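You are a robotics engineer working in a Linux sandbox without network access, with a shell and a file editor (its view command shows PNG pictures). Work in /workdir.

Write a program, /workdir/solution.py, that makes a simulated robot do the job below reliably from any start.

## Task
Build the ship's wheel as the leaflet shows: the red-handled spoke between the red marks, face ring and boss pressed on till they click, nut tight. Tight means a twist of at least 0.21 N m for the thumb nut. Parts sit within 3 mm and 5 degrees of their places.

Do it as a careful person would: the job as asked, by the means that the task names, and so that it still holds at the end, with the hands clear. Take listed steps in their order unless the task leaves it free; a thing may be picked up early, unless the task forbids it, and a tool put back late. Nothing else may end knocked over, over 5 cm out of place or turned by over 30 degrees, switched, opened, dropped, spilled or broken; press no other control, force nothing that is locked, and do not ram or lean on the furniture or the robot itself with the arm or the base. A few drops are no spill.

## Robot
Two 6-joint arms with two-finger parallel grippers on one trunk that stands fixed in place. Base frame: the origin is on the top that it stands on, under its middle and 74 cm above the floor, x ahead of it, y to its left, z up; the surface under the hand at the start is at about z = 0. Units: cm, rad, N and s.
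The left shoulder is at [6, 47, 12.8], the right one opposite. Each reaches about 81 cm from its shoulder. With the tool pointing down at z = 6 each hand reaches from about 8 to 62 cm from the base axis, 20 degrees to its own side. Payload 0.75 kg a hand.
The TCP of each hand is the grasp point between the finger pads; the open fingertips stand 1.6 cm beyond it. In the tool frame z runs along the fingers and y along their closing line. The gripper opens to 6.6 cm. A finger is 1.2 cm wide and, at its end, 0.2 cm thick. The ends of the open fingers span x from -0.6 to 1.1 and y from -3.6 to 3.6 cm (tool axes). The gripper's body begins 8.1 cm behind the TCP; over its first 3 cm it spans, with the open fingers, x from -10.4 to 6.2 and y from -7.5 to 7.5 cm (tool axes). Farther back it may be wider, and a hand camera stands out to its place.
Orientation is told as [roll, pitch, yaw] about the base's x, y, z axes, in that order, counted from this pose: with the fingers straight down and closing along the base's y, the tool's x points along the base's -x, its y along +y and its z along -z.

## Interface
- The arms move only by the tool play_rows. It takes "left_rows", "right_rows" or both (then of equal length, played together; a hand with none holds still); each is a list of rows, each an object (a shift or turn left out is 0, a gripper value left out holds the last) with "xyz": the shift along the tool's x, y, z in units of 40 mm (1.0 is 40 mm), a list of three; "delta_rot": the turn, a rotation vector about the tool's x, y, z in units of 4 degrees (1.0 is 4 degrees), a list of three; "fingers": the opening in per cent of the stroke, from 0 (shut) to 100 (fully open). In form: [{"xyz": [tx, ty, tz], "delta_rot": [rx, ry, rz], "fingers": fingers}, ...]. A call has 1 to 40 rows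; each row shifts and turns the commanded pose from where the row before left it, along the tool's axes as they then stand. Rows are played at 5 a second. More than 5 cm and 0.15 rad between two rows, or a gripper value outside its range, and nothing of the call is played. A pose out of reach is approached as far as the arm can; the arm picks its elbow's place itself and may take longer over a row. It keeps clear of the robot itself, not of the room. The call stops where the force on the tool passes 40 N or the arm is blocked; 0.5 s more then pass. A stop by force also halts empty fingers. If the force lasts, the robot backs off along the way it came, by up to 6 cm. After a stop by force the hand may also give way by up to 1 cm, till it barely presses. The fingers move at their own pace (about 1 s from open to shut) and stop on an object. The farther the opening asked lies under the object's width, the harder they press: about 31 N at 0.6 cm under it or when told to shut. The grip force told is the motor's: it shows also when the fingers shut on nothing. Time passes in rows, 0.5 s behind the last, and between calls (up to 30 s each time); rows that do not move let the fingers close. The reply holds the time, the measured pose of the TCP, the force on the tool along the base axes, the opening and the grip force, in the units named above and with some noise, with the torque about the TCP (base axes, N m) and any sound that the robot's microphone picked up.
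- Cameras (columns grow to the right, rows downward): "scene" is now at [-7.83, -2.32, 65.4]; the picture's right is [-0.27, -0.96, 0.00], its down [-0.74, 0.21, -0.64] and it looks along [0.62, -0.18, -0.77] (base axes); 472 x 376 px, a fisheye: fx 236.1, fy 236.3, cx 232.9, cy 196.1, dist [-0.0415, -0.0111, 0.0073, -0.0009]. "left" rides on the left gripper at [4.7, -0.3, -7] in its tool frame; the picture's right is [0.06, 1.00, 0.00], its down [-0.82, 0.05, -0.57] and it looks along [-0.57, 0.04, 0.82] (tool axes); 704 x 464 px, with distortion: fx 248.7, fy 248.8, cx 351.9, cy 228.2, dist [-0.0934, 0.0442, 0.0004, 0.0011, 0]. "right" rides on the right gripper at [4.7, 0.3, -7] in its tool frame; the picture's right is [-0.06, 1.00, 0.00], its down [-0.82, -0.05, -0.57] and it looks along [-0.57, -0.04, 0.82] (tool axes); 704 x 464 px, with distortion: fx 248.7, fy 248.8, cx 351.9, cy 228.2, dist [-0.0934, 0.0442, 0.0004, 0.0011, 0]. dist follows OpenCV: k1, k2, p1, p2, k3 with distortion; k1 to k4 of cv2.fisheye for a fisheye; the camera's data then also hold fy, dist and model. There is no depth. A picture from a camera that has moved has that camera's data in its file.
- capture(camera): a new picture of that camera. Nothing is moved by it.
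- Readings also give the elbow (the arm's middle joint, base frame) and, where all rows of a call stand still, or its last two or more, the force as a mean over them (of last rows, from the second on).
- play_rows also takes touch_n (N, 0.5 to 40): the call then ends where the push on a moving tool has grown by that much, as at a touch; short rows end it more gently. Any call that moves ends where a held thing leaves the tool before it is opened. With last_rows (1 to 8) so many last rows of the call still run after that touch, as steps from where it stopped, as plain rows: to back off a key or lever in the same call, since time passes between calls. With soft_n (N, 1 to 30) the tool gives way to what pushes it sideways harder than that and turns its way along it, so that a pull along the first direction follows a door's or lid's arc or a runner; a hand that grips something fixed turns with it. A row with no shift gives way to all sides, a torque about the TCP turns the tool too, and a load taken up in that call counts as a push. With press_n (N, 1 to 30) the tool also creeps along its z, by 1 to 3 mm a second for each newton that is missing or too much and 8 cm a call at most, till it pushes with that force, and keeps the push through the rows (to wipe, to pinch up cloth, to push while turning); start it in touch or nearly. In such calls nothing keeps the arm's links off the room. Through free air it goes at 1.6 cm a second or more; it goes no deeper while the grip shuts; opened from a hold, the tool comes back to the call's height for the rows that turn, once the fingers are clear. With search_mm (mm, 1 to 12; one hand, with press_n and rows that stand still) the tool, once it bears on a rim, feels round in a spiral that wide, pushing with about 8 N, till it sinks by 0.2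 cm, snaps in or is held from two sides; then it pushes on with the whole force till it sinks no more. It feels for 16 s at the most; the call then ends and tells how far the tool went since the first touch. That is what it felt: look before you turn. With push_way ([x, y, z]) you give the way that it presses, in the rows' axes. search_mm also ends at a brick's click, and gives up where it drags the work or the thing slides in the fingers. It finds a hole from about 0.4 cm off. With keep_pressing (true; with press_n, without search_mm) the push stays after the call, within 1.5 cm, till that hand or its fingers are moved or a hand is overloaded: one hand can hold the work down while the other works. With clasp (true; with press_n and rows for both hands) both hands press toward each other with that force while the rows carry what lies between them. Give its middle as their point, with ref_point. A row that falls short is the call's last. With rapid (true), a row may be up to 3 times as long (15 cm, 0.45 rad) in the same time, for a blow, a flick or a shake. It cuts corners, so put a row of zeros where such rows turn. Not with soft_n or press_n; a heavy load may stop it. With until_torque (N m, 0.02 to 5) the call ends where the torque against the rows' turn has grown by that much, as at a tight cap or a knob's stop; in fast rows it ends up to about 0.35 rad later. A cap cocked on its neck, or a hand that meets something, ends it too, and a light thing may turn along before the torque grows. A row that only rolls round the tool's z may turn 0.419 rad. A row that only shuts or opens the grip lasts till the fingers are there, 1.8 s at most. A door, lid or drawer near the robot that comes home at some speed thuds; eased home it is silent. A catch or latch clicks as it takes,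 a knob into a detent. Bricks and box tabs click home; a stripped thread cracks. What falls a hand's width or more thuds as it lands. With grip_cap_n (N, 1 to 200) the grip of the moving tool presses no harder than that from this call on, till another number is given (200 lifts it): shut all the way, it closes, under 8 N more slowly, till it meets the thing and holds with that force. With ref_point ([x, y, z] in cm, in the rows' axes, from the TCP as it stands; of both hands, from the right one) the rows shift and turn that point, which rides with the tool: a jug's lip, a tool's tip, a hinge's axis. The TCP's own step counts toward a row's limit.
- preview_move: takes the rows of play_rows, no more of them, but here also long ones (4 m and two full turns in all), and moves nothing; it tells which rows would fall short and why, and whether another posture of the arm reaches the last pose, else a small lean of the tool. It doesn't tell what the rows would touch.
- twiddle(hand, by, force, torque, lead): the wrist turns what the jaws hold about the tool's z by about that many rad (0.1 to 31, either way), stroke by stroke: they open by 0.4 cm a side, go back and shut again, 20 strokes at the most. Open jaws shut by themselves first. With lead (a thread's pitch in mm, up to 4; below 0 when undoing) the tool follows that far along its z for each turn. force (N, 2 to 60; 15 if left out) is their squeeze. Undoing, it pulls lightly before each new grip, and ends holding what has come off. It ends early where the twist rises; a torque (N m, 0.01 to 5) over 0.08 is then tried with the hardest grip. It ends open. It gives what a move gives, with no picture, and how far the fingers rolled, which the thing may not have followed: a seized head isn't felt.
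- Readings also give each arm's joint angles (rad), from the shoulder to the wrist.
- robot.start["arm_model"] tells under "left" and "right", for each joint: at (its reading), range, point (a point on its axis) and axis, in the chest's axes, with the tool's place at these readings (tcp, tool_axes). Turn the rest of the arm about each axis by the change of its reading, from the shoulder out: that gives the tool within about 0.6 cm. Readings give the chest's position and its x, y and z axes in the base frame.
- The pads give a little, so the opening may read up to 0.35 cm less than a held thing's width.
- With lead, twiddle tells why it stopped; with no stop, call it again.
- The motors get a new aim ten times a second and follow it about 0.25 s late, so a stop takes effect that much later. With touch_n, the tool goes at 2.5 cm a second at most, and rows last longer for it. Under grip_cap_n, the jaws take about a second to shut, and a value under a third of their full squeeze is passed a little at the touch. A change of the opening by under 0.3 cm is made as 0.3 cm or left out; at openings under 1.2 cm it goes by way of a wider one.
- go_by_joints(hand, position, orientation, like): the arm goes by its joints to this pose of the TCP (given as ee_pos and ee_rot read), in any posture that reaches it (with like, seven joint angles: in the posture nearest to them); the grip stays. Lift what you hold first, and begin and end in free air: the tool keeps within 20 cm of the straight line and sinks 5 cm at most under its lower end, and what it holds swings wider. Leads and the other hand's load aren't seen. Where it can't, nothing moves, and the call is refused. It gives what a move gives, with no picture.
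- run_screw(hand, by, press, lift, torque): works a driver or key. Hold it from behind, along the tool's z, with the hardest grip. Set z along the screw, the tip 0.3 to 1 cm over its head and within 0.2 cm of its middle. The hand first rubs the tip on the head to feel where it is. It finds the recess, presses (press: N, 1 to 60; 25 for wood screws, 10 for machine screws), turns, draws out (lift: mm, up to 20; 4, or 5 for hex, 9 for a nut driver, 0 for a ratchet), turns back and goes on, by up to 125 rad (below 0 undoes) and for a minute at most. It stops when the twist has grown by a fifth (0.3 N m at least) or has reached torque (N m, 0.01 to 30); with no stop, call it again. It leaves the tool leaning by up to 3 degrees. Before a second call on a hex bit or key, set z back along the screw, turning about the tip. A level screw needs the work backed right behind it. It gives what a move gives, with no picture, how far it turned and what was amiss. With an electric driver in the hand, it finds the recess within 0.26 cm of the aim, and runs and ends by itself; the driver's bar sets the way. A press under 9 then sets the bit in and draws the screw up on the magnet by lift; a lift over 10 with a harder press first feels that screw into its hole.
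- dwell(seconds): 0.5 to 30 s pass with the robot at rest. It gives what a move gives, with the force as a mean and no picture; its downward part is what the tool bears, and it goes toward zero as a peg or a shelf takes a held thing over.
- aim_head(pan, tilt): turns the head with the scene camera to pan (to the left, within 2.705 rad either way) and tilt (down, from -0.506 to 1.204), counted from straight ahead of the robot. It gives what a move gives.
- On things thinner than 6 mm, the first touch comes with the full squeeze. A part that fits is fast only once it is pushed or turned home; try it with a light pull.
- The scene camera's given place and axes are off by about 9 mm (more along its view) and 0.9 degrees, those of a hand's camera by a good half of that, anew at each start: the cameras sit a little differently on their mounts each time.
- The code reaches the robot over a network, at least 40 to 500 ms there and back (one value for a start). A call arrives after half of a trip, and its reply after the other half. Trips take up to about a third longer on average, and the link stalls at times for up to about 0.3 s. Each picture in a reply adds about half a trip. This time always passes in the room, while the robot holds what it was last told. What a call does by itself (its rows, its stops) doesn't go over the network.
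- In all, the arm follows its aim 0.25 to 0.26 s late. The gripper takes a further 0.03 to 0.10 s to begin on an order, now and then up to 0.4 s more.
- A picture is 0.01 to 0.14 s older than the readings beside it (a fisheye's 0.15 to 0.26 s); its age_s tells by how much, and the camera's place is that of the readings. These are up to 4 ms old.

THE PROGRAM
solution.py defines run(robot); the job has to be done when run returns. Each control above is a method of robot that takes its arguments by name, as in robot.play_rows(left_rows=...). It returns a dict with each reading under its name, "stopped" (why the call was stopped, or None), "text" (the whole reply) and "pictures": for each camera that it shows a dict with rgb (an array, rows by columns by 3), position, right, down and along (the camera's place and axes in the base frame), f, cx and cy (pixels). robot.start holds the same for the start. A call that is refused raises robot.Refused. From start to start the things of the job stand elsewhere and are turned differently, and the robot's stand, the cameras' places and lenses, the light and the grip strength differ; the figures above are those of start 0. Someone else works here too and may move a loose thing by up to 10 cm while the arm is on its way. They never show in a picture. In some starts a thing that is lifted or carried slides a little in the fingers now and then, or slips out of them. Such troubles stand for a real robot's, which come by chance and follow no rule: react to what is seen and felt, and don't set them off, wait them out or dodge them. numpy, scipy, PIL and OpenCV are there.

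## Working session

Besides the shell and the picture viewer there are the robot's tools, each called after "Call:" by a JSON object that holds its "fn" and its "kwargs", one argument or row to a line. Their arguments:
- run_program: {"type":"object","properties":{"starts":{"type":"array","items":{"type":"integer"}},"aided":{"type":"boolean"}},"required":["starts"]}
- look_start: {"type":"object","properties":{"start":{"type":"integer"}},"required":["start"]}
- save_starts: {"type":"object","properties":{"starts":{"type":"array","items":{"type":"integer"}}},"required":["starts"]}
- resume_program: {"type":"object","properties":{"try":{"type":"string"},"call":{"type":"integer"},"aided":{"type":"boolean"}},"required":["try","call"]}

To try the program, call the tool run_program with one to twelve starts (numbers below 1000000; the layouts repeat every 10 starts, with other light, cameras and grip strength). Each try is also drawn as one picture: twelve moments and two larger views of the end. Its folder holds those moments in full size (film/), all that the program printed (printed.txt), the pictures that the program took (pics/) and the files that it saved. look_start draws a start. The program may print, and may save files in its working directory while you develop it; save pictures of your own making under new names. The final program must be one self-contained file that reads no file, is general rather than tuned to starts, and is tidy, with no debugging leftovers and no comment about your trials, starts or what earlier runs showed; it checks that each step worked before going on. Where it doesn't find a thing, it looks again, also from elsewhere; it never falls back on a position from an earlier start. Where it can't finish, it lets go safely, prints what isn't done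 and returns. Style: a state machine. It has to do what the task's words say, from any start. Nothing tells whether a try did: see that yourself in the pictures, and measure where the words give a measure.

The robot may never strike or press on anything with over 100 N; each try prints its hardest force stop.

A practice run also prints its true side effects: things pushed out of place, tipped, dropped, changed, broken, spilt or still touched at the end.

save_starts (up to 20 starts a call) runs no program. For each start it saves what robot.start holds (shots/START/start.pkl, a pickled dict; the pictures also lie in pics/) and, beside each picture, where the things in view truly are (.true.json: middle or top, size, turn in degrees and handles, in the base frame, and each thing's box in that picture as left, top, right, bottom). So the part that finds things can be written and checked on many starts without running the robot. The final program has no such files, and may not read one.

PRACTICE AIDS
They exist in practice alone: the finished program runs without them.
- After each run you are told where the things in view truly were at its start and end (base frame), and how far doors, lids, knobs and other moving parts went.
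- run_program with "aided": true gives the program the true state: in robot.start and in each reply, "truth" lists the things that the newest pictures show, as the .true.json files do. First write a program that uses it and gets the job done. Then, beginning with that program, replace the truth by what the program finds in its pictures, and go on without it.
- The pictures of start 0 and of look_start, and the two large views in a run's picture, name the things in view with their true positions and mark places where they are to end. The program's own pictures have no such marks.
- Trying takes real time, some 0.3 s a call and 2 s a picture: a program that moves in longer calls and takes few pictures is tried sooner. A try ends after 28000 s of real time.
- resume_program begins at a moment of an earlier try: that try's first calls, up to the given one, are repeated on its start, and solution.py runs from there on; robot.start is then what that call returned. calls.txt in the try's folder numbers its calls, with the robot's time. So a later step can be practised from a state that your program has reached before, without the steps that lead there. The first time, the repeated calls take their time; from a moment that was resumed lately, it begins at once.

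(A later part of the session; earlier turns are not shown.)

```bash
cd /workdir && cp tmp/final_v9.py solution.py && wc -l src/*.py && grep -n "def " src/f_job.py && cat runs/053_start1088/printed.txt | head -80
```

```text
  130 src/a_geometry.py
  240 src/b_view.py
  153 src/c_models.py
  254 src/d_parts.py
  330 src/e_arm.py
  828 src/f_job.py
 1935 total
22:def grasp_at(point, yaw, pitch=0.0):
28:def leaflet_steps():
47:def strain(arm, goal, lowest=6.5):
58:def upright_grasps(arm, point):
63:def easiest(arm, goals, way=(0, 0, 0)):
69:def viewpoint(arm, target, distance, yaw, slant=0.34):
81:def park(arm):
92:    def __init__(self, robot):
101:    def take_up_step(self):
111:    def step(self):
115:    def part(self):
119:    def other(self):
123:    def eye(self):
128:    def clearance(self):
133:    def fast(self):
139:    def holding(self):
142:    def run(self):
155:    def use(self, arm):
161:    def find_wheel(self):
174:    def note_wheel(self, arm, frame):
180:    def calibrate(self):
214:    def make_room(self):
237:    def sight_wheel(self, arm, view):
247:    def seen_in_place(self, step, arm, view):
260:    def sight_ring(self, view):
272:    def survey(self):
301:    def find_part(self):
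328:    def find_tumbled(self, view, middle, half):
330:        def beside_wheel(frame):
336:    def tries_at(self, frame):
340:    def to_be_had(self, frame):
346:    def note_lying(self, frame):
353:    def best_place(self, arm, grasp, start, known):
365:    def obstruction(self, arm, tool, opening):
369:    def plan_grasp(self):
393:    def sight_lying(self):
414:    def over_grasp(self):
417:    def approach(self):
437:    def grip(self):
458:    def feel_held(self):
462:    def slanted_grasp(self, point, yaws, pitch):
464:        def cost(goal):
474:    def sight_tumbled(self):
489:    def turn_up(self):
523:    def goal(self, height):
527:    def watch_from_the_side(self, arm):
533:    def carry(self):
543:    def measure(self, least=0.45):
564:    def line_up(self):
579:    def lower(self):
591:    def release(self):
599:    def check(self):
610:    def fasten(self):
624:    def set_down_on(arm, goal):
629:    def press(self, arms, forces):
639:    def press_ring(self):
656:    def press_held_boss(self):
660:    def press_loose_boss(self):
674:    def try_by_pull(self):
694:    def around_nut(self, height):
699:    def sight_nut(self, height):
712:    def screw_nut(self):
743:    def take_off_nut(self):
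749:    def tighten(self):
766:    def put_back(self):
777:    def set_aside(self):
782:    def free_hands(self):
791:    def recover(self):
806:    def withdraw(self):
813:    def give_up(self):
822:    def finish(self):
827:def run(robot):
start [32.09, 2.7, 6.58] [-0.072, -0.026, -1.157] q -0.168 F [0.6, -5.0, 18.9] M [0.24, -0.02, 0.32] 2.82 32.8 None None [('wheel', [32.3, 2.9, 3.1], -36.0, 0), ('hub p', [32.2, 3.0, 3.9], -77.0, 0), ('thumb', [32.3, 2.9, 5.0], -141.0, 0)]
dwell [32.09, 2.7, 6.58] [-0.072, -0.026, -1.159] q -0.171 F [1.1, -3.4, 18.8] M [0.19, 0.07, 0.23] 2.82 33.1 None None [('wheel', [32.3, 2.9, 3.1], -36.0, 0), ('hub p', [32.2, 3.0, 3.9], -77.0, 0), ('thumb', [32.3, 2.9, 5.0], -141.0, 0)]
back [32.09, 2.71, 6.57] [-0.072, -0.026, -1.159] q -0.171 F [1.1, -4.7, 19.6] M [0.32, -0.06, -0.22] 2.82 32.7 None None 
back [32.1, 2.71, 6.58] [-0.071, -0.024, -1.122] q -0.134 F [-0.9, 1.0, 18.1] M [0.18, -0.16, -0.25] 2.82 33.0 None None 
back [32.11, 2.71, 6.58] [-0.073, -0.021, -1.079] q -0.091 F [1.4, -1.0, 18.2] M [0.16, 0.03, -0.21] 2.82 32.6 None None 
back [32.12, 2.72, 6.58] [-0.073, -0.017, -1.033] q -0.045 F [2.8, -3.2, 19.6] M [0.29, 0.07, -0.16] 2.82 33.4 None None [('wheel', [32.3, 2.9, 3.1], -36.0, 0), ('hub p', [32.2, 3.0, 3.9], -71.0, 0), ('thumb', [32.3, 2.9, 5.0], -134.0, 0)]
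on [32.11, 2.72, 6.58] [-0.074, -0.019, -1.044] q -0.056 F [0.5, -2.1, 17.8] M [0.08, 0.23, 0.12] 2.82 33.1 None None 
on [32.11, 2.71, 6.58] [-0.071, -0.021, -1.086] q -0.098 F [-2.1, 2.3, 15.5] M [-0.17, -0.04, 0.18] 2.82 33.2 None None [('wheel', [32.3, 2.9, 3.1], -36.0, 0), ('hub p', [32.2, 3.0, 3.9], -73.0, 0), ('thumb', [32.3, 2.9, 5.0], -137.0, 0)]
on [32.1, 2.71, 6.58] [-0.072, -0.023, -1.121] q -0.133 F [-2.4, 2.0, 14.4] M [-0.29, -0.01, 0.26] 2.82 33.3 None None 
on [32.09, 2.7, 6.58] [-0.071, -0.026, -1.164] q -0.175 F [-2.7, 2.7, 15.1] M [-0.24, 0.03, 0.23] 2.82 32.5 None None [('wheel', [32.3, 2.9, 3.1], -36.0, 0), ('hub p', [32.2, 3.0, 3.9], -77.0, 0), ('thumb', [32.3, 2.9, 5.0], -142.0, 0)]
on [32.09, 2.7, 6.58] [-0.07, -0.028, -1.197] q -0.209 F [-2.2, 2.7, 15.8] M [-0.24, 0.0, 0.25] 2.82 32.9 None None 
on [32.08, 2.69, 6.58] [-0.07, -0.031, -1.236] q -0.248 F [-2.6, 2.8, 17.4] M [-0.15, -0.02, 0.29] 2.82 32.9 None None [('wheel', [32.3, 2.9, 3.1], -36.0, 0), ('hub p', [32.2, 3.0, 3.9], -81.0, 0), ('thumb', [32.3, 2.9, 4.9], -146.0, 0)]
on [32.07, 2.69, 6.58] [-0.068, -0.033, -1.276] q -0.288 F [-2.6, 2.1, 17.2] M [-0.14, 0.03, 0.23] 2.82 33.1 None None 
on [32.06, 2.69, 6.58] [-0.066, -0.037, -1.32] q -0.332 F [-1.9, 2.6, 15.9] M [-0.17, -0.03, 0.28] 2.82 32.8 None None [('wheel', [32.3, 2.9, 3.1], -36.0, 0), ('hub p', [32.2, 3.0, 3.9], -86.0, 0), ('thumb', [32.3, 2.9, 4.9], -150.0, 0)]
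back [32.06, 2.69, 6.58] [-0.066, -0.037, -1.305] q -0.318 F [2.5, -5.3, 20.8] M [0.45, -0.02, -0.29] 2.82 33.0 None None 
back [32.08, 2.69, 6.58] [-0.07, -0.03, -1.234] q -0.244 F [-2.4, 4.2, 15.1] M [-0.24, 0.04, -0.14] 2.82 33.1 None None 
back [32.09, 2.7, 6.58] [-0.072, -0.026, -1.176] q -0.188 F [3.7, -5.3, 20.1] M [0.33, 0.04, -0.17] 2.82 33.6 None None 
open [31.35, 2.33, 6.57] [-0.079, -0.026, -1.169] q -0.169 F [-5.8, -2.4, 17.5] M [0.32, -0.33, 0.02] 4.74 0.1 None None [('wheel', [32.3, 2.9, 3.1], -36.0, 0), ('hub p', [32.3, 3.0, 3.9], -82.0, 0), ('thumb', [32.3, 2.9, 5.0], -142.0, 0)]
up [31.35, 2.33, 6.57] [-0.079, -0.025, -1.171] q -0.171 F [-6.8, 1.7, 12.8] M [0.04, -0.42, 0.01] 4.74 0.0 None None [('wheel', [32.3, 2.9, 3.1], -36.0, 0), ('hub p', [32.3, 3.0, 3.9], -82.0, 0), ('thumb', [32.3, 2.9, 5.0], -142.0, 0)]
wind [32.18, 3.17, 6.57] [0.075, 0.007, 2.056] q 3.037 F [0.7, 0.0, 19.6] M [0.01, 0.34, -0.22] 4.8 0.1 None None [('wheel', [32.3, 2.9, 3.1], -36.0, 0), ('hub p', [32.3, 2.8, 3.9], 76.0, 0), ('thumb', [32.3, 2.9, 5.0], -142.0, 0)]
shut [31.98, 3.01, 6.59] [0.077, 0.009, 2.051] q 3.037 F [-4.2, 5.4, 15.4] M [-0.02, -0.17, -0.18] 2.85 33.3 None None [('wheel', [32.3, 2.9, 3.1], -36.0, 0), ('hub p', [32.2, 2.9, 3.9], 74.0, 0), ('thumb', [32.3, 2.9, 5.0], -141.0, 0)]
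turn [32.01, 3.05, 6.62] [0.075, 0.018, 1.93] q 2.915 F [-2.4, 3.5, -3.1] M [-0.26, 0.0, -0.1] 2.82 32.8 stopped in row 4 (left hand): the torque grew by the amount asked; the commanded pose is now the measured one None [('wheel', [32.3, 2.9, 3.1], -36.0, 0), ('hub p', [32.2, 2.9, 3.9], 74.0, 0), ('thumb', [32.3, 2.9, 4.9], -147.0, 0)]
creep [32.01, 3.05, 6.62] [0.075, 0.019, 1.904] q 2.889 F [1.4, -2.4, 2.3] M [0.07, 0.18, 0.05] 2.82 32.8 None None 
creep [32.01, 3.05, 6.61] [0.073, 0.025, 1.864] q 2.848 F [2.9, -6.1, 5.5] M [0.2, 0.12, 0.05] 2.82 33.1 None None [('wheel', [32.3, 2.9, 3.1], -36.0, 0), ('hub p', [32.2, 2.9, 3.9], 74.0, 0), ('thumb', [32.3, 2.9, 4.9], -151.0, 0)]
creep [32.02, 3.06, 6.62] [0.072, 0.026, 1.826] q 2.81 F [-2.2, 3.1, -5.2] M [-0.2, -0.12, 0.06] 2.82 32.9 None None 
creep [32.02, 3.06, 6.61] [0.071, 0.03, 1.784] q 2.768 F [-1.4, 3.2, -1.5] M [-0.04, -0.27, 0.09] 2.82 32.9 None None [('wheel', [32.3, 2.9, 3.1], -36.0, 0), ('hub p', [32.2, 2.9, 3.9], 74.0, 0), ('thumb', [32.3, 2.9, 4.9], -155.0, 0)]
creep [32.03, 3.05, 6.61] [0.07, 0.033, 1.744] q 2.726 F [1.4, -1.2, 1.7] M [0.24, -0.24, 0.01] 2.82 33.0 None None 
creep [32.03, 3.05, 6.61] [0.068, 0.035, 1.707] q 2.691 F [-3.2, 5.1, -4.8] M [-0.19, -0.2, 0.08] 2.82 33.4 None None [('wheel', [32.3, 2.9, 3.1], -36.0, 0), ('hub p', [32.2, 2.9, 3.9], 74.0, 0), ('thumb', [32.3, 2.9, 4.9], -159.0, 0)]
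creep [32.04, 3.05, 6.61] [0.066, 0.037, 1.668] q 2.651 F [1.5, -1.9, 1.6] M [0.24, 0.04, 0.07] 2.82 33.4 None None 
creep [32.04, 3.05, 6.61] [0.065, 0.04, 1.623] q 2.608 F [-4.9, 6.7, -4.2] M [-0.08, -0.25, 0.08] 2.82 32.8 None None [('wheel', [32.3, 2.9, 3.1], -36.0, 0), ('hub p', [32.2, 2.9, 3.9], 74.0, 0), ('thumb', [32.3, 2.9, 4.9], -164.0, 0)]
```

```bash
cd /workdir && cat src/e_arm.py
```

```text
# ---------------------------------------------------------------- the arms

STILL = [{}] * 3


class Chain:
    """The kinematics of one arm."""
    LIVE = [0, 1, 3, 4, 5, 6]

    def __init__(self, model, chest):
        self.at, self.limits = np.array(model["at"])[self.LIVE], np.array(model["range"])[self.LIVE]
        self.points = np.array(model["point"])[self.LIVE] + chest
        self.axes = unit(np.array(model["axis"])[self.LIVE])
        self.twists = np.array([pose(np.cross(point, axis), crossing(axis)) - np.diag([0, 0, 0, 1])
                                for point, axis in zip(self.points, self.axes)])
        self.home = pose(model["tcp"] + chest, Rotation.from_matrix(np.array(model["tool_axes"]).T).as_matrix())

    def unfold(self, joints):
        """The tool's pose, and a point and the axis of each joint."""
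        changes = (joints - self.at)[:, None, None]
        swings = np.eye(4) + np.sin(changes) * self.twists + (1 - np.cos(changes)) * self.twists @ self.twists
        links = np.array(list(accumulate(swings, np.matmul)))
        points, axes = (np.einsum("kij,kj->ki", links[:, :3, :3], vectors) for vectors in (self.points, self.axes))
        return links[-1] @ self.home, points + links[:, :3, 3], axes

    def forward(self, joints):
        return self.unfold(joints)[0]

    def jacobian(self, joints):
        tool, points, axes = self.unfold(joints)
        return np.c_[np.cross(axes, tool[:3, 3] - points), axes].T

    def inverse(self, goal, seed):
        """The joint angles next to seed that give a pose; None where it is out of reach."""
        joints = np.array(seed, float)
        for _ in range(40):
            step = np.linalg.lstsq(self.jacobian(joints), difference(goal, self.forward(joints)), rcond=None)[0]
            joints += step * min(1, 0.4 / (np.abs(step).max() + 1e-9))
            if np.abs(step).max() < 1e-4:
                return joints
        return None


def finger_outline(opening):
    """The fingers' edges in the tool's frame, each running so that the finger lies on the side of its normal."""
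    edges = []
    for side in (1, -1):
        y = opening / 2
        for start, end, count in (((0.811, y, 1.6), (-0.169, y, 1.6), 6), ((-0.169, y, 1.6), (-2.57, y + 0.666, -5), 24),
                                  ((1.433, y + 1.551, -1.5), (0.811, y + 0.197, 1.6), 20)):
            ends = np.array([start, end]) * [1, side, 1]
            edges.append(line_edge(*ends[::side], count))
    return np.vstack(edges)


def finger_points(opening):
    """Points all over the fingers' last 4 cm, in the tool's frame and with a little room around them."""
    back, across, outward, side = np.meshgrid(np.arange(5), (0, 0.5, 1), (0, 0.5, 1), (1, -1))
    x = -0.3 - 0.36 * back + across * (1.25 + 0.56 * back)
    y = side * (opening / 2 + outward * (0.35 + 0.44 * back))
    return np.c_[x.ravel(), y.ravel(), 1.6 - back.ravel()]


class Arm:
    """One arm with its camera. Its goals and views are in true poses, as far as its calibration goes."""
    STROKE, WALL = 6.6, 60.0
    STIFFNESS = np.array([390.0, 280.0, 400.0, 120.0, 160.0, 40.0])
    SAG = np.array([0, 0.5, 0.22, 0.65, 0.33, 0]) / 1000
    FRICTION = np.array([3.3, 5.7, 3, 3.4, 3.8, 3.3]) / 1000
    LOAD_FRICTION = np.array([0, 0.33, 0.165, 0, 0, 0]) / 1000
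    BODY = np.array([(-10.4, 0, -9), (6.2, 0, -8)] + [(x, y, -9) for x in (-3, 3) for y in (-7.5, 7.5)])
    HAND = np.vstack([BODY] + [[(x, y, -1), (1.3 * x, 1.3 * y, -6.5)] for x in (-3, 3) for y in (-6, 6)])

    def __init__(self, robot, side):
        self.robot, self.side = robot, side
        self.sign = 1 if side == "left" else -1
        self.chain = Chain(robot.start["arm_model"][side], np.array(robot.start["chest position"]))
        sin, cos = np.sin(0.6127), np.cos(0.6127)
        self.given_mount = (pose(rotation=turn_z(-0.0602 * self.sign))
                            @ pose((4.75, 0, -7.027), [[0, -cos, -sin], [1, 0, 0], [0, -sin, cos]]))
        self.mount = self.finger_mount = self.given_mount
        self.offsets, self.heard = np.zeros(6), ""
        self.take(robot.start)
        self.upright = self.joints.copy()
        self.note_stop()

    @property
    def shoulder(self):
        return self.chain.points[1]

    @property
    def tool(self):
        return self.chain.forward(self.joints + self.offsets)

    def take(self, reply):
        self.reply = reply
        read = pose(reply[self.side + "_ee_pos"],
                    Rotation.from_euler("xyz", reply[self.side + "_ee_rot"]).as_matrix() @ DOWNWARD)
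        angles = np.array(reply[self.side + "_joint angles"])[Chain.LIVE]
        solved = self.chain.inverse(read, angles)
        self.joints = angles if solved is None else solved
        self.opening = reply[self.side + "_opening"]
        self.heard += str(reply.get("heard") or "")

    # Seeing

    def look(self):
        view = View(self.robot.capture(camera=self.side)["pictures"][self.side])
        view.joints, view.tool = self.joints, self.tool
        view.pose = view.tool @ self.mount
        for side in (1, -1):
            y = self.opening / 2
            corners = [(-2.57, y + 0.67, -5), (-0.17, y, 1.6), (0.81, y, 1.6), (0.81, y + 0.2, 1.6), (1.57, y + 1.86, -2.2),
                       (1.57, y + 5, -2.2), (1.57, y + 9, -2.2), (-2.57, y + 9, -5), (-2.57, y + 4, -5)]
            view.hide(view.project(carry(view.tool, np.array(corners) * [1, side, 1])))
        if DEBUG: DEBUG.view(self, view)  #DBG
        return view

    def calibrate_mount(self, views, openings):
        """Finds where the camera sits on the hand from the fingers' outline; gives the share of it that was found."""
        def placed(view, opening, change):
            view.pose = pose(self.given_mount[:3, 3] + change[:3], turn(change[3:]) @ self.given_mount[:3, :3])
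            return view.place_edges(np.eye(4), finger_outline(opening))

        def contrast(change):
            pixels, normals = placed(views[0], openings[0], change)
            return (views[0].sample(pixels - 3 * normals, shade) - views[0].sample(pixels + 3 * normals, shade)).mean()

        def misses(change):
            return np.concatenate([((placed(view, opening, change)[0] - targets) * normals).sum(1) * weights
                                   for view, opening, targets, normals, weights in matches])

        shade = cv2.GaussianBlur(np.clip(views[0].image.max(2), 50, 120), (0, 0), 2)
        steps = np.arange(-1.5, 1.51, 0.15)
        change = max((np.array([x, y, z, 0, 0, 0]) for x in steps for y in steps[3:-3] for z in steps[::2]), key=contrast)
        for reach in (6, 4, 3, 2):
            matches = []
            for view, opening in zip(views, openings):
                pixels, normals = placed(view, opening, change)
                targets, strength = view.find_edges(pixels, normals, reach, darker_ahead=True)
                matches.append((view, opening, targets, normals, np.sqrt(np.minimum(strength / 0.15, 1))))
            change = least_squares(lambda six: np.r_[misses(six), 0.3 * six / [0.5, 0.5, 0.5, 0.006, 0.006, 0.006]],
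                                   change, loss="cauchy", f_scale=0.3 * reach).x
        share = np.mean(np.abs(misses(change)) < 0.7)
        self.mount = self.finger_mount = views[0].pose
        return share

    def calibrate_joints(self, sightings):
        """Fits the joints' offsets to sightings (joint angles, pose in the camera) of the wheel, if these agree."""
        top = pose(WheelShape.TOP * UP)

        def misses(values):
            wheel = level((values[12], values[13], 0), values[14]) @ top
            mount = self.finger_mount @ nudge(values[6:12])
            return np.array([difference(self.chain.forward(joints + values[:6]) @ mount @ seen @ top, wheel)
                             for joints, seen in sightings])

        first = self.chain.forward(sightings[0][0] + self.offsets) @ self.mount @ sightings[0][1]
        doubt = [0.015, 0.015, 0.015, 0.05, 0.05, 0.05, 0.05, 0.05, 0.1, 0.003, 0.003, 0.003]
        values = least_squares(lambda values: np.r_[(misses(values) / np.repeat([0.07, 0.004], 3)).ravel(),
                                                    values[:12] / doubt],
                               np.r_[self.offsets, np.zeros(6), first[:2, 3], bearing(first[:, 0])], loss="soft_l1").x
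        agree = (np.abs(misses(values)[:, :3]) < [0.4, 0.4, 0.9]).all() and np.abs(values[:3]).max() < 0.05
        if DEBUG: DEBUG.log("calibration", self.side, np.degrees(values[:6]), values[6:], misses(values).std(0))  #DBG
        if agree:
            self.offsets, self.mount = values[:6], self.finger_mount @ nudge(values[6:12])
        return agree

    # Reach

    def solve(self, goal, margin=0.0):
        """The joint readings for a true pose of the tool, that far from the joints' limits and from a stretched arm."""
        joints = self.chain.inverse(goal, self.upright)
        if joints is None:
            return None
        joints = wrap(joints - self.offsets)
        room = np.r_[joints - self.chain.limits[:, 0], self.chain.limits[:, 1] - joints, joints[2] - 0.45, joints[4] - 0.05]
        return joints if room.min() > margin else None

    def crowding(self, joints):
        """By how much hand or elbow come nearer than they should to the arm's base, the trunk or the wall on the left."""
        tool, points, axes = self.chain.unfold(joints + self.offsets)
        hand, elbow_tip = carry(tool, self.HAND), points[2] - 0.2 * np.cross(axes[1], points[2] - self.shoulder)
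        from_base = np.maximum(np.abs(hand - self.shoulder)[:, :2].max(1) - 9.3, hand[:, 2] - 10.5).min()
        from_wall = self.WALL - max(hand[:, 1].max(), elbow_tip[1] + 6 * abs(axes[1, 1]))
        return max(0, 1.5 - from_base, 9.5 - norm(hand[:, :2], axis=1).min(), 5 - 2 * from_wall)

    def reach(self, goal, lowest=6.5):
        """The joint readings for a pose that the arm can work in, with the hand's body above that height; or None."""
        joints = self.solve(goal, 0.09)
        clear = joints is not None and self.crowding(joints) < 2.5 and carry(goal, self.BODY)[:, 2].min() > lowest
        return joints if clear else None

    def over(self, frame, height):
        """The pose at that height over a frame, or as high over it as the arm reaches."""
        higher = (lifted(frame, reached) for reached in np.arange(height, frame[2, 3], -1.5))
        return next((one for one in higher if self.solve(one, 0.05) is not None), frame)

    def path_to(self, goals, step):
        """Joint readings along straight lines through the goals."""
        path = [self.joints]
        for goal in goals:
            first, last = path[-1], self.solve(goal)
            if last is None:
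                raise Trouble(f"the {self.side} hand can't reach {goal[:3, 3].round()}")
            start = self.chain.forward(first + self.offsets)[:3, 3]
            count = int(max(norm(goal[:3, 3] - start) / step, np.abs(last - first).max() / 0.13)) + 1
            for share in np.arange(1, count + 1) / count:
                between = first + share * (last - first) + self.offsets
                frame = pose(start + share * (goal[:3, 3] - start), self.chain.forward(between)[:3, :3])
                solved = self.chain.inverse(frame, between)
                path.append((between if solved is None else solved) - self.offsets)
        return path

    # The motors' aim

    def led(self, joints, ways=0):
        """The aim that holds the joints at these angles against their load, or brings them there those ways."""
        _, points, axes = self.chain.unfold(joints)
        levers = (np.cross(UP, points[5] - points) * axes).sum(1)
        return joints - self.SAG * levers + ways * (self.FRICTION + self.LOAD_FRICTION * np.abs(levers))

    def note_stop(self):
        """After a stop, the aim is only roughly known."""
        self.aim = self.chain.forward(self.led(self.joints))

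    def rows_to(self, aims, least=1):
        """Rows that lead the aim through the given joint angles, at least so many for each."""
        rows = []
        for aim in map(self.chain.forward, aims):
            step = inv(self.aim) @ aim
            spin = turn_vector(step[:3, :3])
            count = max(least, int(max(norm(step[:3, 3]) / 4.8, norm(spin) / 0.145)) + 1)
            rows += [{"xyz": (turn(-spin * i / count) @ step[:3, 3] / count / 4).tolist(),
                      "delta_rot": (np.degrees(spin) / count / 4).tolist()} for i in range(count)]
            self.aim = aim
        return rows

    def rows_to_push(self, force, count):
        """Rows that bring the tool's push on what it rests on to that many newtons, straight down."""
        give = self.chain.jacobian(self.joints)[:3].T @ (-force * UP) / 100 / self.STIFFNESS
        return self.rows_to([self.led(self.joints, np.clip(give / 0.01, -1, 1)) + give], count)

    def rows_to_roll(self, angle, step):
        """Rows that only roll the wrist, by about that step each."""
        count = int(abs(angle) / step) + 1
        self.aim = self.aim @ pose(rotation=turn_z(angle))
        return [{"delta_rot": [0, 0, np.degrees(angle) / count / 4]}] * count

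    def aim_at(self, angles):
        """Sets the aim to near joint angles. Going by the joints does that exactly, while rows let it drift."""
        aim = self.chain.forward(angles)
        try:
            self.take(self.robot.go_by_joints(
                hand=self.side, position=aim[:3, 3].tolist(), like=np.insert(angles, 2, 0).tolist(),
                orientation=Rotation.from_matrix(aim[:3, :3] @ DOWNWARD).as_euler("xyz").tolist()))
        except self.robot.Refused:
            play({self: self.rows_to([angles], 2)})
        self.aim = aim
        if self.reply["stopped"]:
            self.note_stop()
            raise Trouble(f"a move was stopped: {self.reply['stopped']}")

    # Moving

    def ease(self):
        """Stays where it is, and takes the push and the twist off what the tool touches."""
        self.aim_at(self.led(self.joints))

    def move(self, goal, step=3.0):
        """Goes to a near pose in exact, straight steps, once the motors have taken up the joints' friction.

        On the way down it ends where something holds the tool back.
        """
        path = self.path_to([goal], step)
        for joints, ahead in zip(path, path[1:2] + path[1:]):
            change = ahead - self.joints
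            self.aim_at(self.led(joints, np.sign(change) * (np.abs(change) > 0.001)))
            if DEBUG: DEBUG.step(self, joints, change)  #DBG
            if (self.chain.forward(self.joints) - self.chain.forward(joints))[2, 3] > 0.5:
                break

    def settle(self, goal, tolerance):
        """Goes to a near pose and corrects what is left, going by the readings."""
        for _ in range(3):
            if norm(difference(goal, self.tool)[:3]) > tolerance:
                self.move(goal)

    def rise(self, height):
        if self.tool[2, 3] < height - 1:
            self.move(self.over(self.tool, height))

    def travel(self, goal, height=11.0):
        """Goes to a pose at the given height; where the direct way is crowded, also by way of the open table."""
        self.rise(height)
        self.ease()
        over = self.over(goal, height)
        detour = [shifted(end, np.r_[(33, 36 * self.sign) - end[:2, 3], 0]) for end in (self.tool, over)]
        path = self.path_to([over], 3)
        around = self.path_to([frame for frame in detour if self.solve(frame) is not None] + [over], 3)
        if max(map(self.crowding, around)) + 0.5 < max(map(self.crowding, path)):
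            path = around
        if DEBUG: DEBUG.path(self, path)  #DBG
        play({self: self.rows_to([self.led(joints) for joints in path[1:]])})
        self.move(goal)

    def set_opening(self, opening):
        play({self: [{"fingers": 100 * opening / self.STROKE}] * 2})

    def push(self, force):
        play({self: self.rows_to_push(force, 4) + STILL})


def play(rows, **options):
    """Plays rows, given by arm. Tells whether the torque that was asked for ended them; any other stop is trouble."""
    for first in range(0, max(map(len, rows.values())), 40):
        reply = next(iter(rows)).robot.play_rows(
            **{arm.side + "_rows": rows[arm][first:first + 40] for arm in rows}, **options)
        stopped = reply["stopped"] or next((key for key in reply if "out of reach" in key), None)
        for arm in rows:
            arm.take(reply)
            if stopped:
                arm.note_stop()
        if stopped and "until_torque" in options and "torque" in stopped:
            return True
        if stopped:
            raise Trouble(f"a move was stopped: {stopped}")
    return False
```

```bash
cd /workdir && sed -n 1,160p src/f_job.py && sed -n 515,828p src/f_job.py
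```

```text
# ---------------------------------------------------------------- the job

@dataclass(eq=False)
class Step:
    """One part and its place on the wheel, with how it is handled."""
    part: Part
    place: np.ndarray
    turns: np.ndarray       # turns about its z that leave the place the same
    rolls: tuple            # the same about its x
    grasps: list            # (pose of the tool on the part, cost), each also for the turns
    width: float            # the opening at which it is held
    gape: float             # the opening around it
    hover: float            # the height over its place at which it is lined up
    rest: float             # the height over its place at which it rests before it is fastened
    play: tuple             # how far it shifts and turns in the fingers as a rule, along its own axes
    side: int               # the side on which it is looked for first
    setbacks: int = 0


def grasp_at(point, yaw, pitch=0.0):
    """The tool's pose with the low end of its fingertips on either side of a point."""
    axes = tool_axes(yaw, pitch)
    return pose(point - axes @ (max(0, -1.3 * pitch), 0, 1.6), axes)


def leaflet_steps():
    clock = np.arange(12) * PI / 6
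    rolls = (0, 0.15, -0.15, 0.3, -0.3)
    spoke_grasps = [(pose(rotation=turn([roll, 0, 0])) @ grasp_at(-0.65 * UP, yaw, pitch), abs(pitch) + 0.05 * yaw)
                    for roll, yaw, pitch in product(rolls, (0, PI), rolls + (0.45, -0.45))]
    ring_grasps = [(grasp_at(EYELETS[0] * [1, 1, 0] + 0.05 * UP, yaw), 0) for yaw in (PI / 2, -PI / 2)]
    disc_grasps, boss_grasps = ([(grasp_at(height * UP, 0, pitch), 2 * abs(pitch)) for pitch in (0, 0.2, -0.2, 0.4, -0.4)]
                                for height in (0.17, 0.6))
    spoke_play, disc_play = (0.3, 0.1, 0.05, 0.001, 0.05, 0.02), (0.15, 0.1, 0.1, 0.02, 0.03, 0.001)
    boss_play = (0.15, 0.03, 0.1, 0.001, 0.001, 0.001)
    spokes = [Step(SPOKE if k else RED_SPOKE, level(5.37 * heading(k * PI / 4) + 2.63 * UP, k * PI / 4), clock[:1],
                   rolls, spoke_grasps, 1.25, 3.2, 1.7, 0, spoke_play, 1) for k in range(8)]
    return spokes + [
        Step(RING, level(3.25 * UP, PI / 8), clock[::3], (0,), ring_grasps, 2.0, 4.4, 1.4, 0.25, Ring.DOUBT, -1),
        Step(PLATE, pose(3.28 * UP), clock, (0,), disc_grasps, 5.35, 6.6, 3.3, 0, disc_play, -1),
        Step(NUT, pose(4.27 * UP), clock, (0,), disc_grasps, 2.8, 4.8, 2.35, 0.75, disc_play, -1),
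        Step(BOSS, pose(5.38 * UP), clock, (0,), boss_grasps, 2.45, 4.4, 1.25, 0.2, boss_play, -1)]


def strain(arm, goal, lowest=6.5):
    """How awkward a pose and the way down to it are; infinite where they can't be had."""
    low, high = arm.reach(goal, lowest), arm.reach(shifted(goal, 5 * UP))
    if low is None or high is None:
        return np.inf
    crowding = max(arm.crowding(low), arm.crowding(arm.solve(arm.over(goal, 11))))
    far_ahead = max(0, carry(goal, Arm.BODY)[:, 0].max() - 46)
    cost = 2 * max(0, 0.85 - high[2]) + 0.03 * abs(low[5]) + 0.8 * crowding + 0.05 * far_ahead
    return cost if crowding < 2.5 else np.inf


def upright_grasps(arm, point):
    """Poses with the fingertips at a point, facing away from the shoulder and leaning ever more."""
    return [grasp_at(point, bearing(point - arm.shoulder), pitch) for pitch in (0, -0.2, 0.2, -0.4)]


def easiest(arm, goals, way=(0, 0, 0)):
    """The least awkward of some poses, also once shifted that way; the first ones are preferred. None if none will do."""
    costs = [max(strain(arm, goal), strain(arm, shifted(goal, way))) + 0.1 * rank for rank, goal in enumerate(goals)]
    return goals[np.argmin(costs)] if np.isfinite(min(costs)) else None


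def viewpoint(arm, target, distance, yaw, slant=0.34):
    """A pose in which the hand's camera sees a target, at that slant from the fingers' direction; or None."""
    away = unit((target - arm.shoulder) * [1, 1, 0])
    for lean in (0, 0.15, -0.15, 0.3, -0.3, 0.45, 0.6):
        axes = turn(np.cross(away, UP) * lean) @ tool_axes(yaw, slant - 0.09)
        goal = pose(target - axes @ (distance * turn([0, -slant, 0]) @ UP + arm.mount[:3, 3]), axes)
        joints = arm.reach(goal)
        if joints is not None and arm.crowding(joints) < 0.5 and carry(goal, Arm.BODY)[:, 0].max() < 54:
            return goal
    return None


def park(arm):
    if arm.tool[1, 3] * arm.sign < 28 or arm.tool[2, 3] < 16:
        arm.travel(pose((29, 34 * arm.sign, 20), tool_axes(0)), 16)


class Job:
    """The state machine. Each state is a method that returns the next one; trouble in any of them leads to recover."""
    PATIENCE = 12
    LOOKOUTS = np.array([(x, y, 2.0) for x in (33, 43, 22) for y in (36, -36, 12, -12)])
    TIGHT, WRIST_FRICTION, SWING = 0.21, 0.08, 2.2

    def __init__(self, robot):
        self.robot = robot
        self.arms = Arm(robot, "right"), Arm(robot, "left")
        self.arm, self.uncalibrated = self.arms[0], list(self.arms)
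        self.steps, self.done = leaflet_steps(), []
        self.wheel_at, self.wheel_home, self.slides = dict.fromkeys(self.arms, pose()), None, 0
        self.trouble = self.failed = None
        self.take_up_step()

    def take_up_step(self):
        self.wheel = Wheel([(step.part.shape, step.place) for step in self.done])
        self.hint = self.lying = self.origin = self.grasp = self.picked_at = self.held = self.place = None
        self.tried, self.facing = [], UP
        self.plans = self.goes = self.strokes = self.twist = 0
        self.handled = self.astray = self.pressed = self.bore_pull = False
        for arm in self.arms:
            arm.heard = ""

    @property
    def step(self):
        return self.steps[0]

    @property
    def part(self):
        return self.step.part

    @property
    def other(self):
        return self.arms[self.arm is self.arms[0]]

    @property
    def eye(self):
        """The arm that watches the part go onto the wheel; the ring is too wide for the camera of the hand that holds it."""
        return self.other if self.part is RING else self.arm

    @property
    def clearance(self):
        """The height at which the part is carried; the ring may swing down between the fingers."""
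        return 15 if self.part is RING else 11

    @property
    def fast(self):
        """Whether the part has been tightened, has clicked home or has borne a pull."""
        clicked = any(sound in arm.heard for arm in self.arms for sound in ("snap", "click"))
        return self.twist > self.TIGHT or (clicked and self.part in (RING, BOSS)) or self.bore_pull

    @property
    def holding(self):
        return self.held is not None and 0.55 * self.step.width < self.arm.opening < self.step.width + 0.5

    def run(self):
        state = self.find_wheel
        while state:
            if DEBUG: DEBUG.state(self, state)  #DBG
            try:
                state = state()
            except (Trouble, self.robot.Refused) as trouble:
                print(f"Setback with the {self.part.name}: {trouble}.")
                if DEBUG: DEBUG.trouble(self, trouble)  #DBG
                self.trouble, self.failed = trouble, state
                self.step.setbacks += 1
                state = self.recover if self.step.setbacks < self.PATIENCE else self.give_up

    def use(self, arm):
        self.arm = arm
        park(self.other)

    # The wheel

        arm.travel(shifted(end, 2 * UP))
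        arm.move(end, step=0.7)
        self.free_hands()
        self.hint, self.facing, self.lying = spot, (end @ inv(start) @ self.lying)[:3, 2], None
        raise PartLost("it had tumbled")

    # Putting it on the wheel

    def goal(self, height):
        """The tool's pose for the held part to be that high over its place."""
        return self.wheel_at[self.arm] @ shifted(self.place, height * UP) @ inv(self.held)

    def watch_from_the_side(self, arm):
        axes = turn([-0.5 * arm.sign, 0, 0]) @ tool_axes(0, 0.25)
        eye = self.wheel_at[arm][:3, 3] + 4 * UP - 24 * axes @ [-0.3, 0, 0.95]
        arm.set_opening(Arm.STROKE)
        arm.travel(pose(eye - axes @ arm.mount[:3, 3], axes), 16)

    def carry(self):
        arm = self.arm
        if self.part is RING and not self.goes:
            self.watch_from_the_side(self.other)
            self.sight_wheel(self.other, self.other.look())
        self.place = self.best_place(arm, inv(self.held), arm.tool, {})[1]
        self.goes, self.pressed = self.goes + 1, False
        arm.travel(self.goal(5), self.clearance)
        return self.line_up

    def measure(self, least=0.45):
        """Sees the held part and the wheel in one picture; gives the part's offset from its place."""
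        arm, eye = self.arm, self.eye
        self.feel_held()
        view = eye.look()
        if self.part is RING:
            fit = RING.fit(view, [self.wheel_at[eye] @ inv(self.wheel_at[arm]) @ arm.tool @ self.held], 0)
        else:
            fit = self.part.in_fingers(view, arm.tool, self.held, self.grasp, self.step.play)
        if DEBUG: DEBUG.log("held", fit.quality, fit.count, DEBUG.mm(offset(inv(self.grasp), inv(arm.tool) @ self.wheel_at[arm] @ inv(self.wheel_at[eye]) @ fit.pose)))  #DBG
        if not fit.good(least):
            raise Trouble("it can't be made out in the fingers")
        self.sight_wheel(eye, view.without(self.part.shape, fit.pose))
        on_wheel = inv(self.wheel_at[eye]) @ fit.pose
        self.held = inv(arm.tool) @ self.wheel_at[arm] @ on_wheel
        miss = difference(on_wheel, self.place)
        if self.part not in (RING, SPOKE, RED_SPOKE):
            self.place, miss[5] = self.place @ level((0, 0, 0), miss[5]), 0
        if DEBUG: DEBUG.log("  off", DEBUG.mm(miss), DEBUG.brief(self.part, self.step))  #DBG
        return miss

    def line_up(self):
        arm, hover = self.arm, self.step.hover
        miss = self.measure()
        if norm(miss[:2]) > 2.5:
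            raise Trouble("its place has moved")
        if norm(miss[:2]) > 0.8:
            arm.move(self.goal(miss[2]))
        for round_ in range(10):
            arm.move(self.goal(hover))
            miss, slack = self.measure(), 1 + 0.15 * round_
            if (norm(miss[:2]) < 0.08 * slack and abs(miss[2] - hover) < 0.25 * slack
                    and norm([*miss[3:5], 2 * miss[5]]) < 0.02 * slack):
                return self.lower
        raise Trouble("it can't be lined up")

    def lower(self):
        arm, rest = self.arm, self.step.rest
        for height in (self.step.hover - 1.2, rest)[self.part is not PLATE:]:
            arm.move(self.goal(height if self.part is BOSS else height - 0.15), step=0.9)
            miss = self.measure(0.3)
            if miss[2] > height + 0.2:
                arm.push(4)
                miss = self.measure(0.3)
            if miss[2] > height + 0.3 or norm(miss[:2]) > 0.3:
                raise Trouble("it has caught on something")
        return self.press_held_boss if self.part is BOSS else self.release

    def release(self):
        arm = self.arm
        self.held = None
        arm.ease()
        arm.set_opening(min(self.step.width + 1.5, Arm.STROKE))
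        arm.move(shifted(arm.tool, 4 * UP))
        return self.check

    def check(self):
        eye = self.eye
        view = eye.look()
        self.hint = (self.wheel_at[eye] @ self.step.place)[:3, 3]
        self.sight_wheel(eye, view.without(self.part.shape, self.wheel_at[eye] @ self.step.place))
        if not self.seen_in_place(self.step, eye, view) and not self.fast:
            raise Trouble("it isn't seen in its place")
        return self.fasten

    # Fastening it

    def fasten(self):
        ways = {RING: self.press_ring, NUT: self.screw_nut, BOSS: self.press_loose_boss}
        if self.part in ways and not self.fast:
            return self.find_part if self.pressed else ways[self.part]
        if len(self.steps) == 1:
            return self.finish
        self.done.append(self.steps.pop(0))
        self.take_up_step()
        if self.part is RING:
            self.arm = self.other
            return self.survey
        return self.find_part

    @staticmethod
    def set_down_on(arm, goal):
        arm.set_opening(0)
        arm.travel(shifted(goal, 1.2 * UP))
        arm.move(shifted(goal, 0.05 * UP), step=0.7)

    def press(self, arms, forces):
        """Pushes harder and harder, up to one stage beyond the click."""
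        for force in forces:
            clicked = self.fast
            play({arm: arm.rows_to_push(force, 8) + STILL for arm in arms})
            if DEBUG: DEBUG.log("press", force, self.fast, [(arm.tool[:3, 3], arm.reply[arm.side + "_ft_force"]) for arm in arms])  #DBG
            if clicked:
                break
        play({arm: arm.rows_to_push(0, 5) for arm in arms})

    def press_ring(self):
        """Both hands press on the ring, opposite each other, so that it goes down level."""
        across = heading(PI / 2 + (0, 0.35, -0.35)[self.step.setbacks % 3])
        for arm in (self.arm, self.other):
            outward = arm.sign * across
            spot = self.wheel_at[arm][:3, 3] + 8.5 * outward + 4.7 * UP
            leaning = pose(spot, turn(0.2 * np.cross(UP, outward)))
            self.set_down_on(arm, leaning @ grasp_at(0 * UP, bearing(across) - PI / 2))
        self.press(self.arms, (18, 23, 28))
        self.pressed = True
        for arm in self.arms:
            arm.rise(10.5)
        if not self.fast:
            raise Trouble("it doesn't click")
        self.watch_from_the_side(self.other)
        return self.check

    def press_held_boss(self):
        self.press([self.arm], (14, 17))
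        return self.release

    def press_loose_boss(self):
        """Out of the fingers the boss can right itself on the stud; their shut tips press it home."""
        arm, self.pressed = self.arm, True
        top = carry(self.wheel_at[arm] @ self.step.place, (BOSS_SHAPE.height + self.step.rest) * UP)
        goal = easiest(arm, upright_grasps(arm, top))
        if goal is None:
            raise Trouble("it is out of reach")
        self.set_down_on(arm, goal)
        self.press([arm], (14, 20, 26))
        arm.rise(11.5)
        if not self.fast:
            raise Trouble("it doesn't click")
        return self.check

    def try_by_pull(self):
        """A click may go unheard. A part that is fast takes the wheel along when it is lifted a little."""
        arm, eye, start = self.arm, self.eye, self.arm.tool
        held, self.held, wheels = self.held, None, []
        if eye is not arm:
            self.watch_from_the_side(eye)
        spot, to_eye = carry(inv(self.wheel_at[arm]), start[:3, 3]), self.wheel_at[eye] @ inv(self.wheel_at[arm])
        for lift in np.arange(6) * 0.4:
            arm.move(shifted(start, lift * UP))
            self.sight_wheel(eye, eye.look().without(self.part.shape, to_eye @ arm.tool @ held))
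            wheels.append(self.wheel_at[eye])
            rise = (carry(wheels[-1], spot) - carry(wheels[0], spot))[2]
            if DEBUG: DEBUG.log("pull", rise, arm.tool[2, 3] - start[2, 3], arm.opening, DEBUG.brief(self.wheel), DEBUG.brief(self.part))  #DBG
            if rise > 0.35:
                arm.move(start, step=0.6)
                self.bore_pull, self.wheel_at[eye] = True, wheels[0]
                return self.release
        self.held = held
        return self.carry

    def around_nut(self, height):
        """The upright tool around the nut at that height over its seat, with the wrist wound back for a stroke."""
        nut = carry(self.wheel_at[self.arm] @ self.step.place, height * UP)
        return grasp_at(nut + 0.27 * UP, bearing(nut - self.arm.shoulder) + self.SWING)

    def sight_nut(self, height):
        """The height over its seat of the nut on the stud."""
        arm = self.arm
        view = arm.look()
        self.sight_wheel(arm, view.without(NUT_SHAPE, self.wheel_at[arm] @ shifted(self.step.place, height * UP)))
        seat = self.wheel_at[arm] @ self.step.place
        fit = max((fit_outline(view, NUT_SHAPE, shifted(seat, start * UP), (0.03, 0.03, 1, 0.005, 0.005, 0.001))
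                   for start in (height, 0.1, 0.7)), key=Fit.merit)
        if DEBUG: DEBUG.log("nut", fit.quality, DEBUG.mm(offset(seat, fit.pose)), DEBUG.brief(NUT))  #DBG
        if not fit.good(0.5):
            raise Trouble("it isn't seen on the stud")
        return offset(seat, fit.pose)[2]

    def screw_nut(self):
        """Runs the nut down stroke by stroke with the nearer arm, and tightens it."""
        self.use(min(self.arms, key=lambda arm: norm(self.wheel_at[arm][:3, 3] - arm.shoulder) - 3 * (arm is self.arm)))
        arm, heights, twists = self.arm, [self.step.rest], []
        arm.set_opening(self.step.gape)
        arm.travel(shifted(self.around_nut(heights[-1]), 2 * UP))
        while len(twists) < 3 and self.twist < self.TIGHT + 0.07:
            heights.append(self.sight_nut(heights[-1]))
            if heights[-1] < 0.35 - 0.1 * self.strokes:
                return self.take_off_nut
            if len(heights) > 18 or (len(heights) > 6 and heights[-1] > max(0.1, heights[-6] - 0.12)):
                raise Trouble("it doesn't run down the thread")
            arm.settle(self.around_nut(heights[-1]), 0.1)
            arm.set_opening(0)
            if abs(arm.opening - self.step.width) > 0.35:
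                raise Trouble("it is not in the fingers")
            start, self.strokes = arm.joints[5], self.strokes + 1
            play({arm: arm.rows_to_push(4, 3)})
            stroke = arm.rows_to_roll(2 * self.SWING, 0.3 if heights[-1] > 0.25 else 0.14)
            if play({arm: stroke}, until_torque=0.12) and heights[-1] < 0.25:
                twists.append(self.tighten())
                self.twist = max(twists)
            arm.ease()
            arm.set_opening(self.step.gape)
            if len(twists) < 3 and self.twist < self.TIGHT + 0.07:
                play({arm: arm.rows_to_roll(-abs(arm.joints[5] - start), 0.35) + STILL})
        arm.move(shifted(arm.tool, 4 * UP))
        if not self.fast:
            raise Trouble("it doesn't get tight")
        return self.check

    def take_off_nut(self):
        """A nut that slides down the stud without being turned is upside down. It is set aside to be turned over."""
        self.use(min(self.arms, key=lambda arm: norm(self.origin[:3, 3] - arm.shoulder)))
        self.lying, self.facing, self.astray, self.plans = self.wheel_at[self.arm] @ self.step.place, -UP, True, 0
        return self.plan_grasp

    def tighten(self):
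        """Creeps on with the nut, pressing the wheel onto the table so that it stays; gives the greatest twist."""
        arm, twist = self.arm, 0
        height = arm.tool[2, 3]
        arm.push(10)
        for _ in range(13):
            play({arm: arm.rows_to_roll(0.04, 0.03) + STILL})
            if DEBUG: DEBUG.log("creep", arm.tool[2, 3] - height, arm.opening, arm.reply[arm.side + "_ft_force"], arm.reply[arm.side + "_moment"])  #DBG
            if arm.tool[2, 3] < height - 0.3:
                break
            twist = max(twist, arm.reply[arm.side + "_moment"][2] - self.WRIST_FRICTION)
            if twist > self.TIGHT + 0.07:
                break
        return twist

    # After trouble, and the end

    def put_back(self):
        """Sets the held part down where it lay at first or, failing that, where it was last taken from."""
        arm = self.arm
        if self.part is RING:
            park(self.other)
        goal = easiest(arm, [self.origin @ level((0, 0, 0), angle) @ inv(self.held) for angle in self.step.turns])
        goal = self.picked_at if goal is None else goal
        arm.travel(shifted(goal, 2 * UP), self.clearance)
        arm.move(goal, step=0.7)
        self.hint, self.handled, self.astray = (goal @ self.held)[:3, 3], False, False

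    def set_aside(self):
        self.put_back()
        self.free_hands()
        return self.survey

    def free_hands(self):
        """Lets go where the hands are and lifts them."""
        self.held = None
        for arm in (self.arm, self.other):
            arm.ease()
            if arm is self.arm and arm.opening < self.step.gape - 0.3:
                arm.set_opening(self.step.gape)
            arm.rise(11.5)

    def recover(self):
        """A part that is still held gets further goes and is then put back. Else the hands let go and look anew."""
        if isinstance(self.trouble, PartLost):
            return self.find_part
        self.arm.ease()
        if self.holding and not self.fast:
            if self.goes < 3 and not self.astray and not isinstance(self.trouble, WheelLost):
                return self.carry
            if self.failed != self.recover:
                self.put_back()
        elif self.held is not None:
            self.hint = (self.arm.tool @ self.held)[:3, 3] * [1, 1, 0] + 2 * UP
        self.free_hands()
        return self.find_wheel if self.uncalibrated or isinstance(self.trouble, WheelLost) else self.survey

    def withdraw(self):
        for arm in (self.arm, self.other):
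            try:
                park(arm)
            except (Trouble, self.robot.Refused) as trouble:
                print(f"The {arm.side} hand stays where it is: {trouble}.")

    def give_up(self):
        for action in (self.put_back, self.free_hands)[not self.holding or self.fast:]:
            try:
                action()
            except (Trouble, self.robot.Refused) as trouble:
                print(f"While letting go: {trouble}.")
        self.withdraw()
        print("Not done: " + ", ".join(step.part.name for step in self.steps) + ".")

    def finish(self):
        self.withdraw()
        print("The wheel is built.")


def run(robot):
    Job(robot).run()
```

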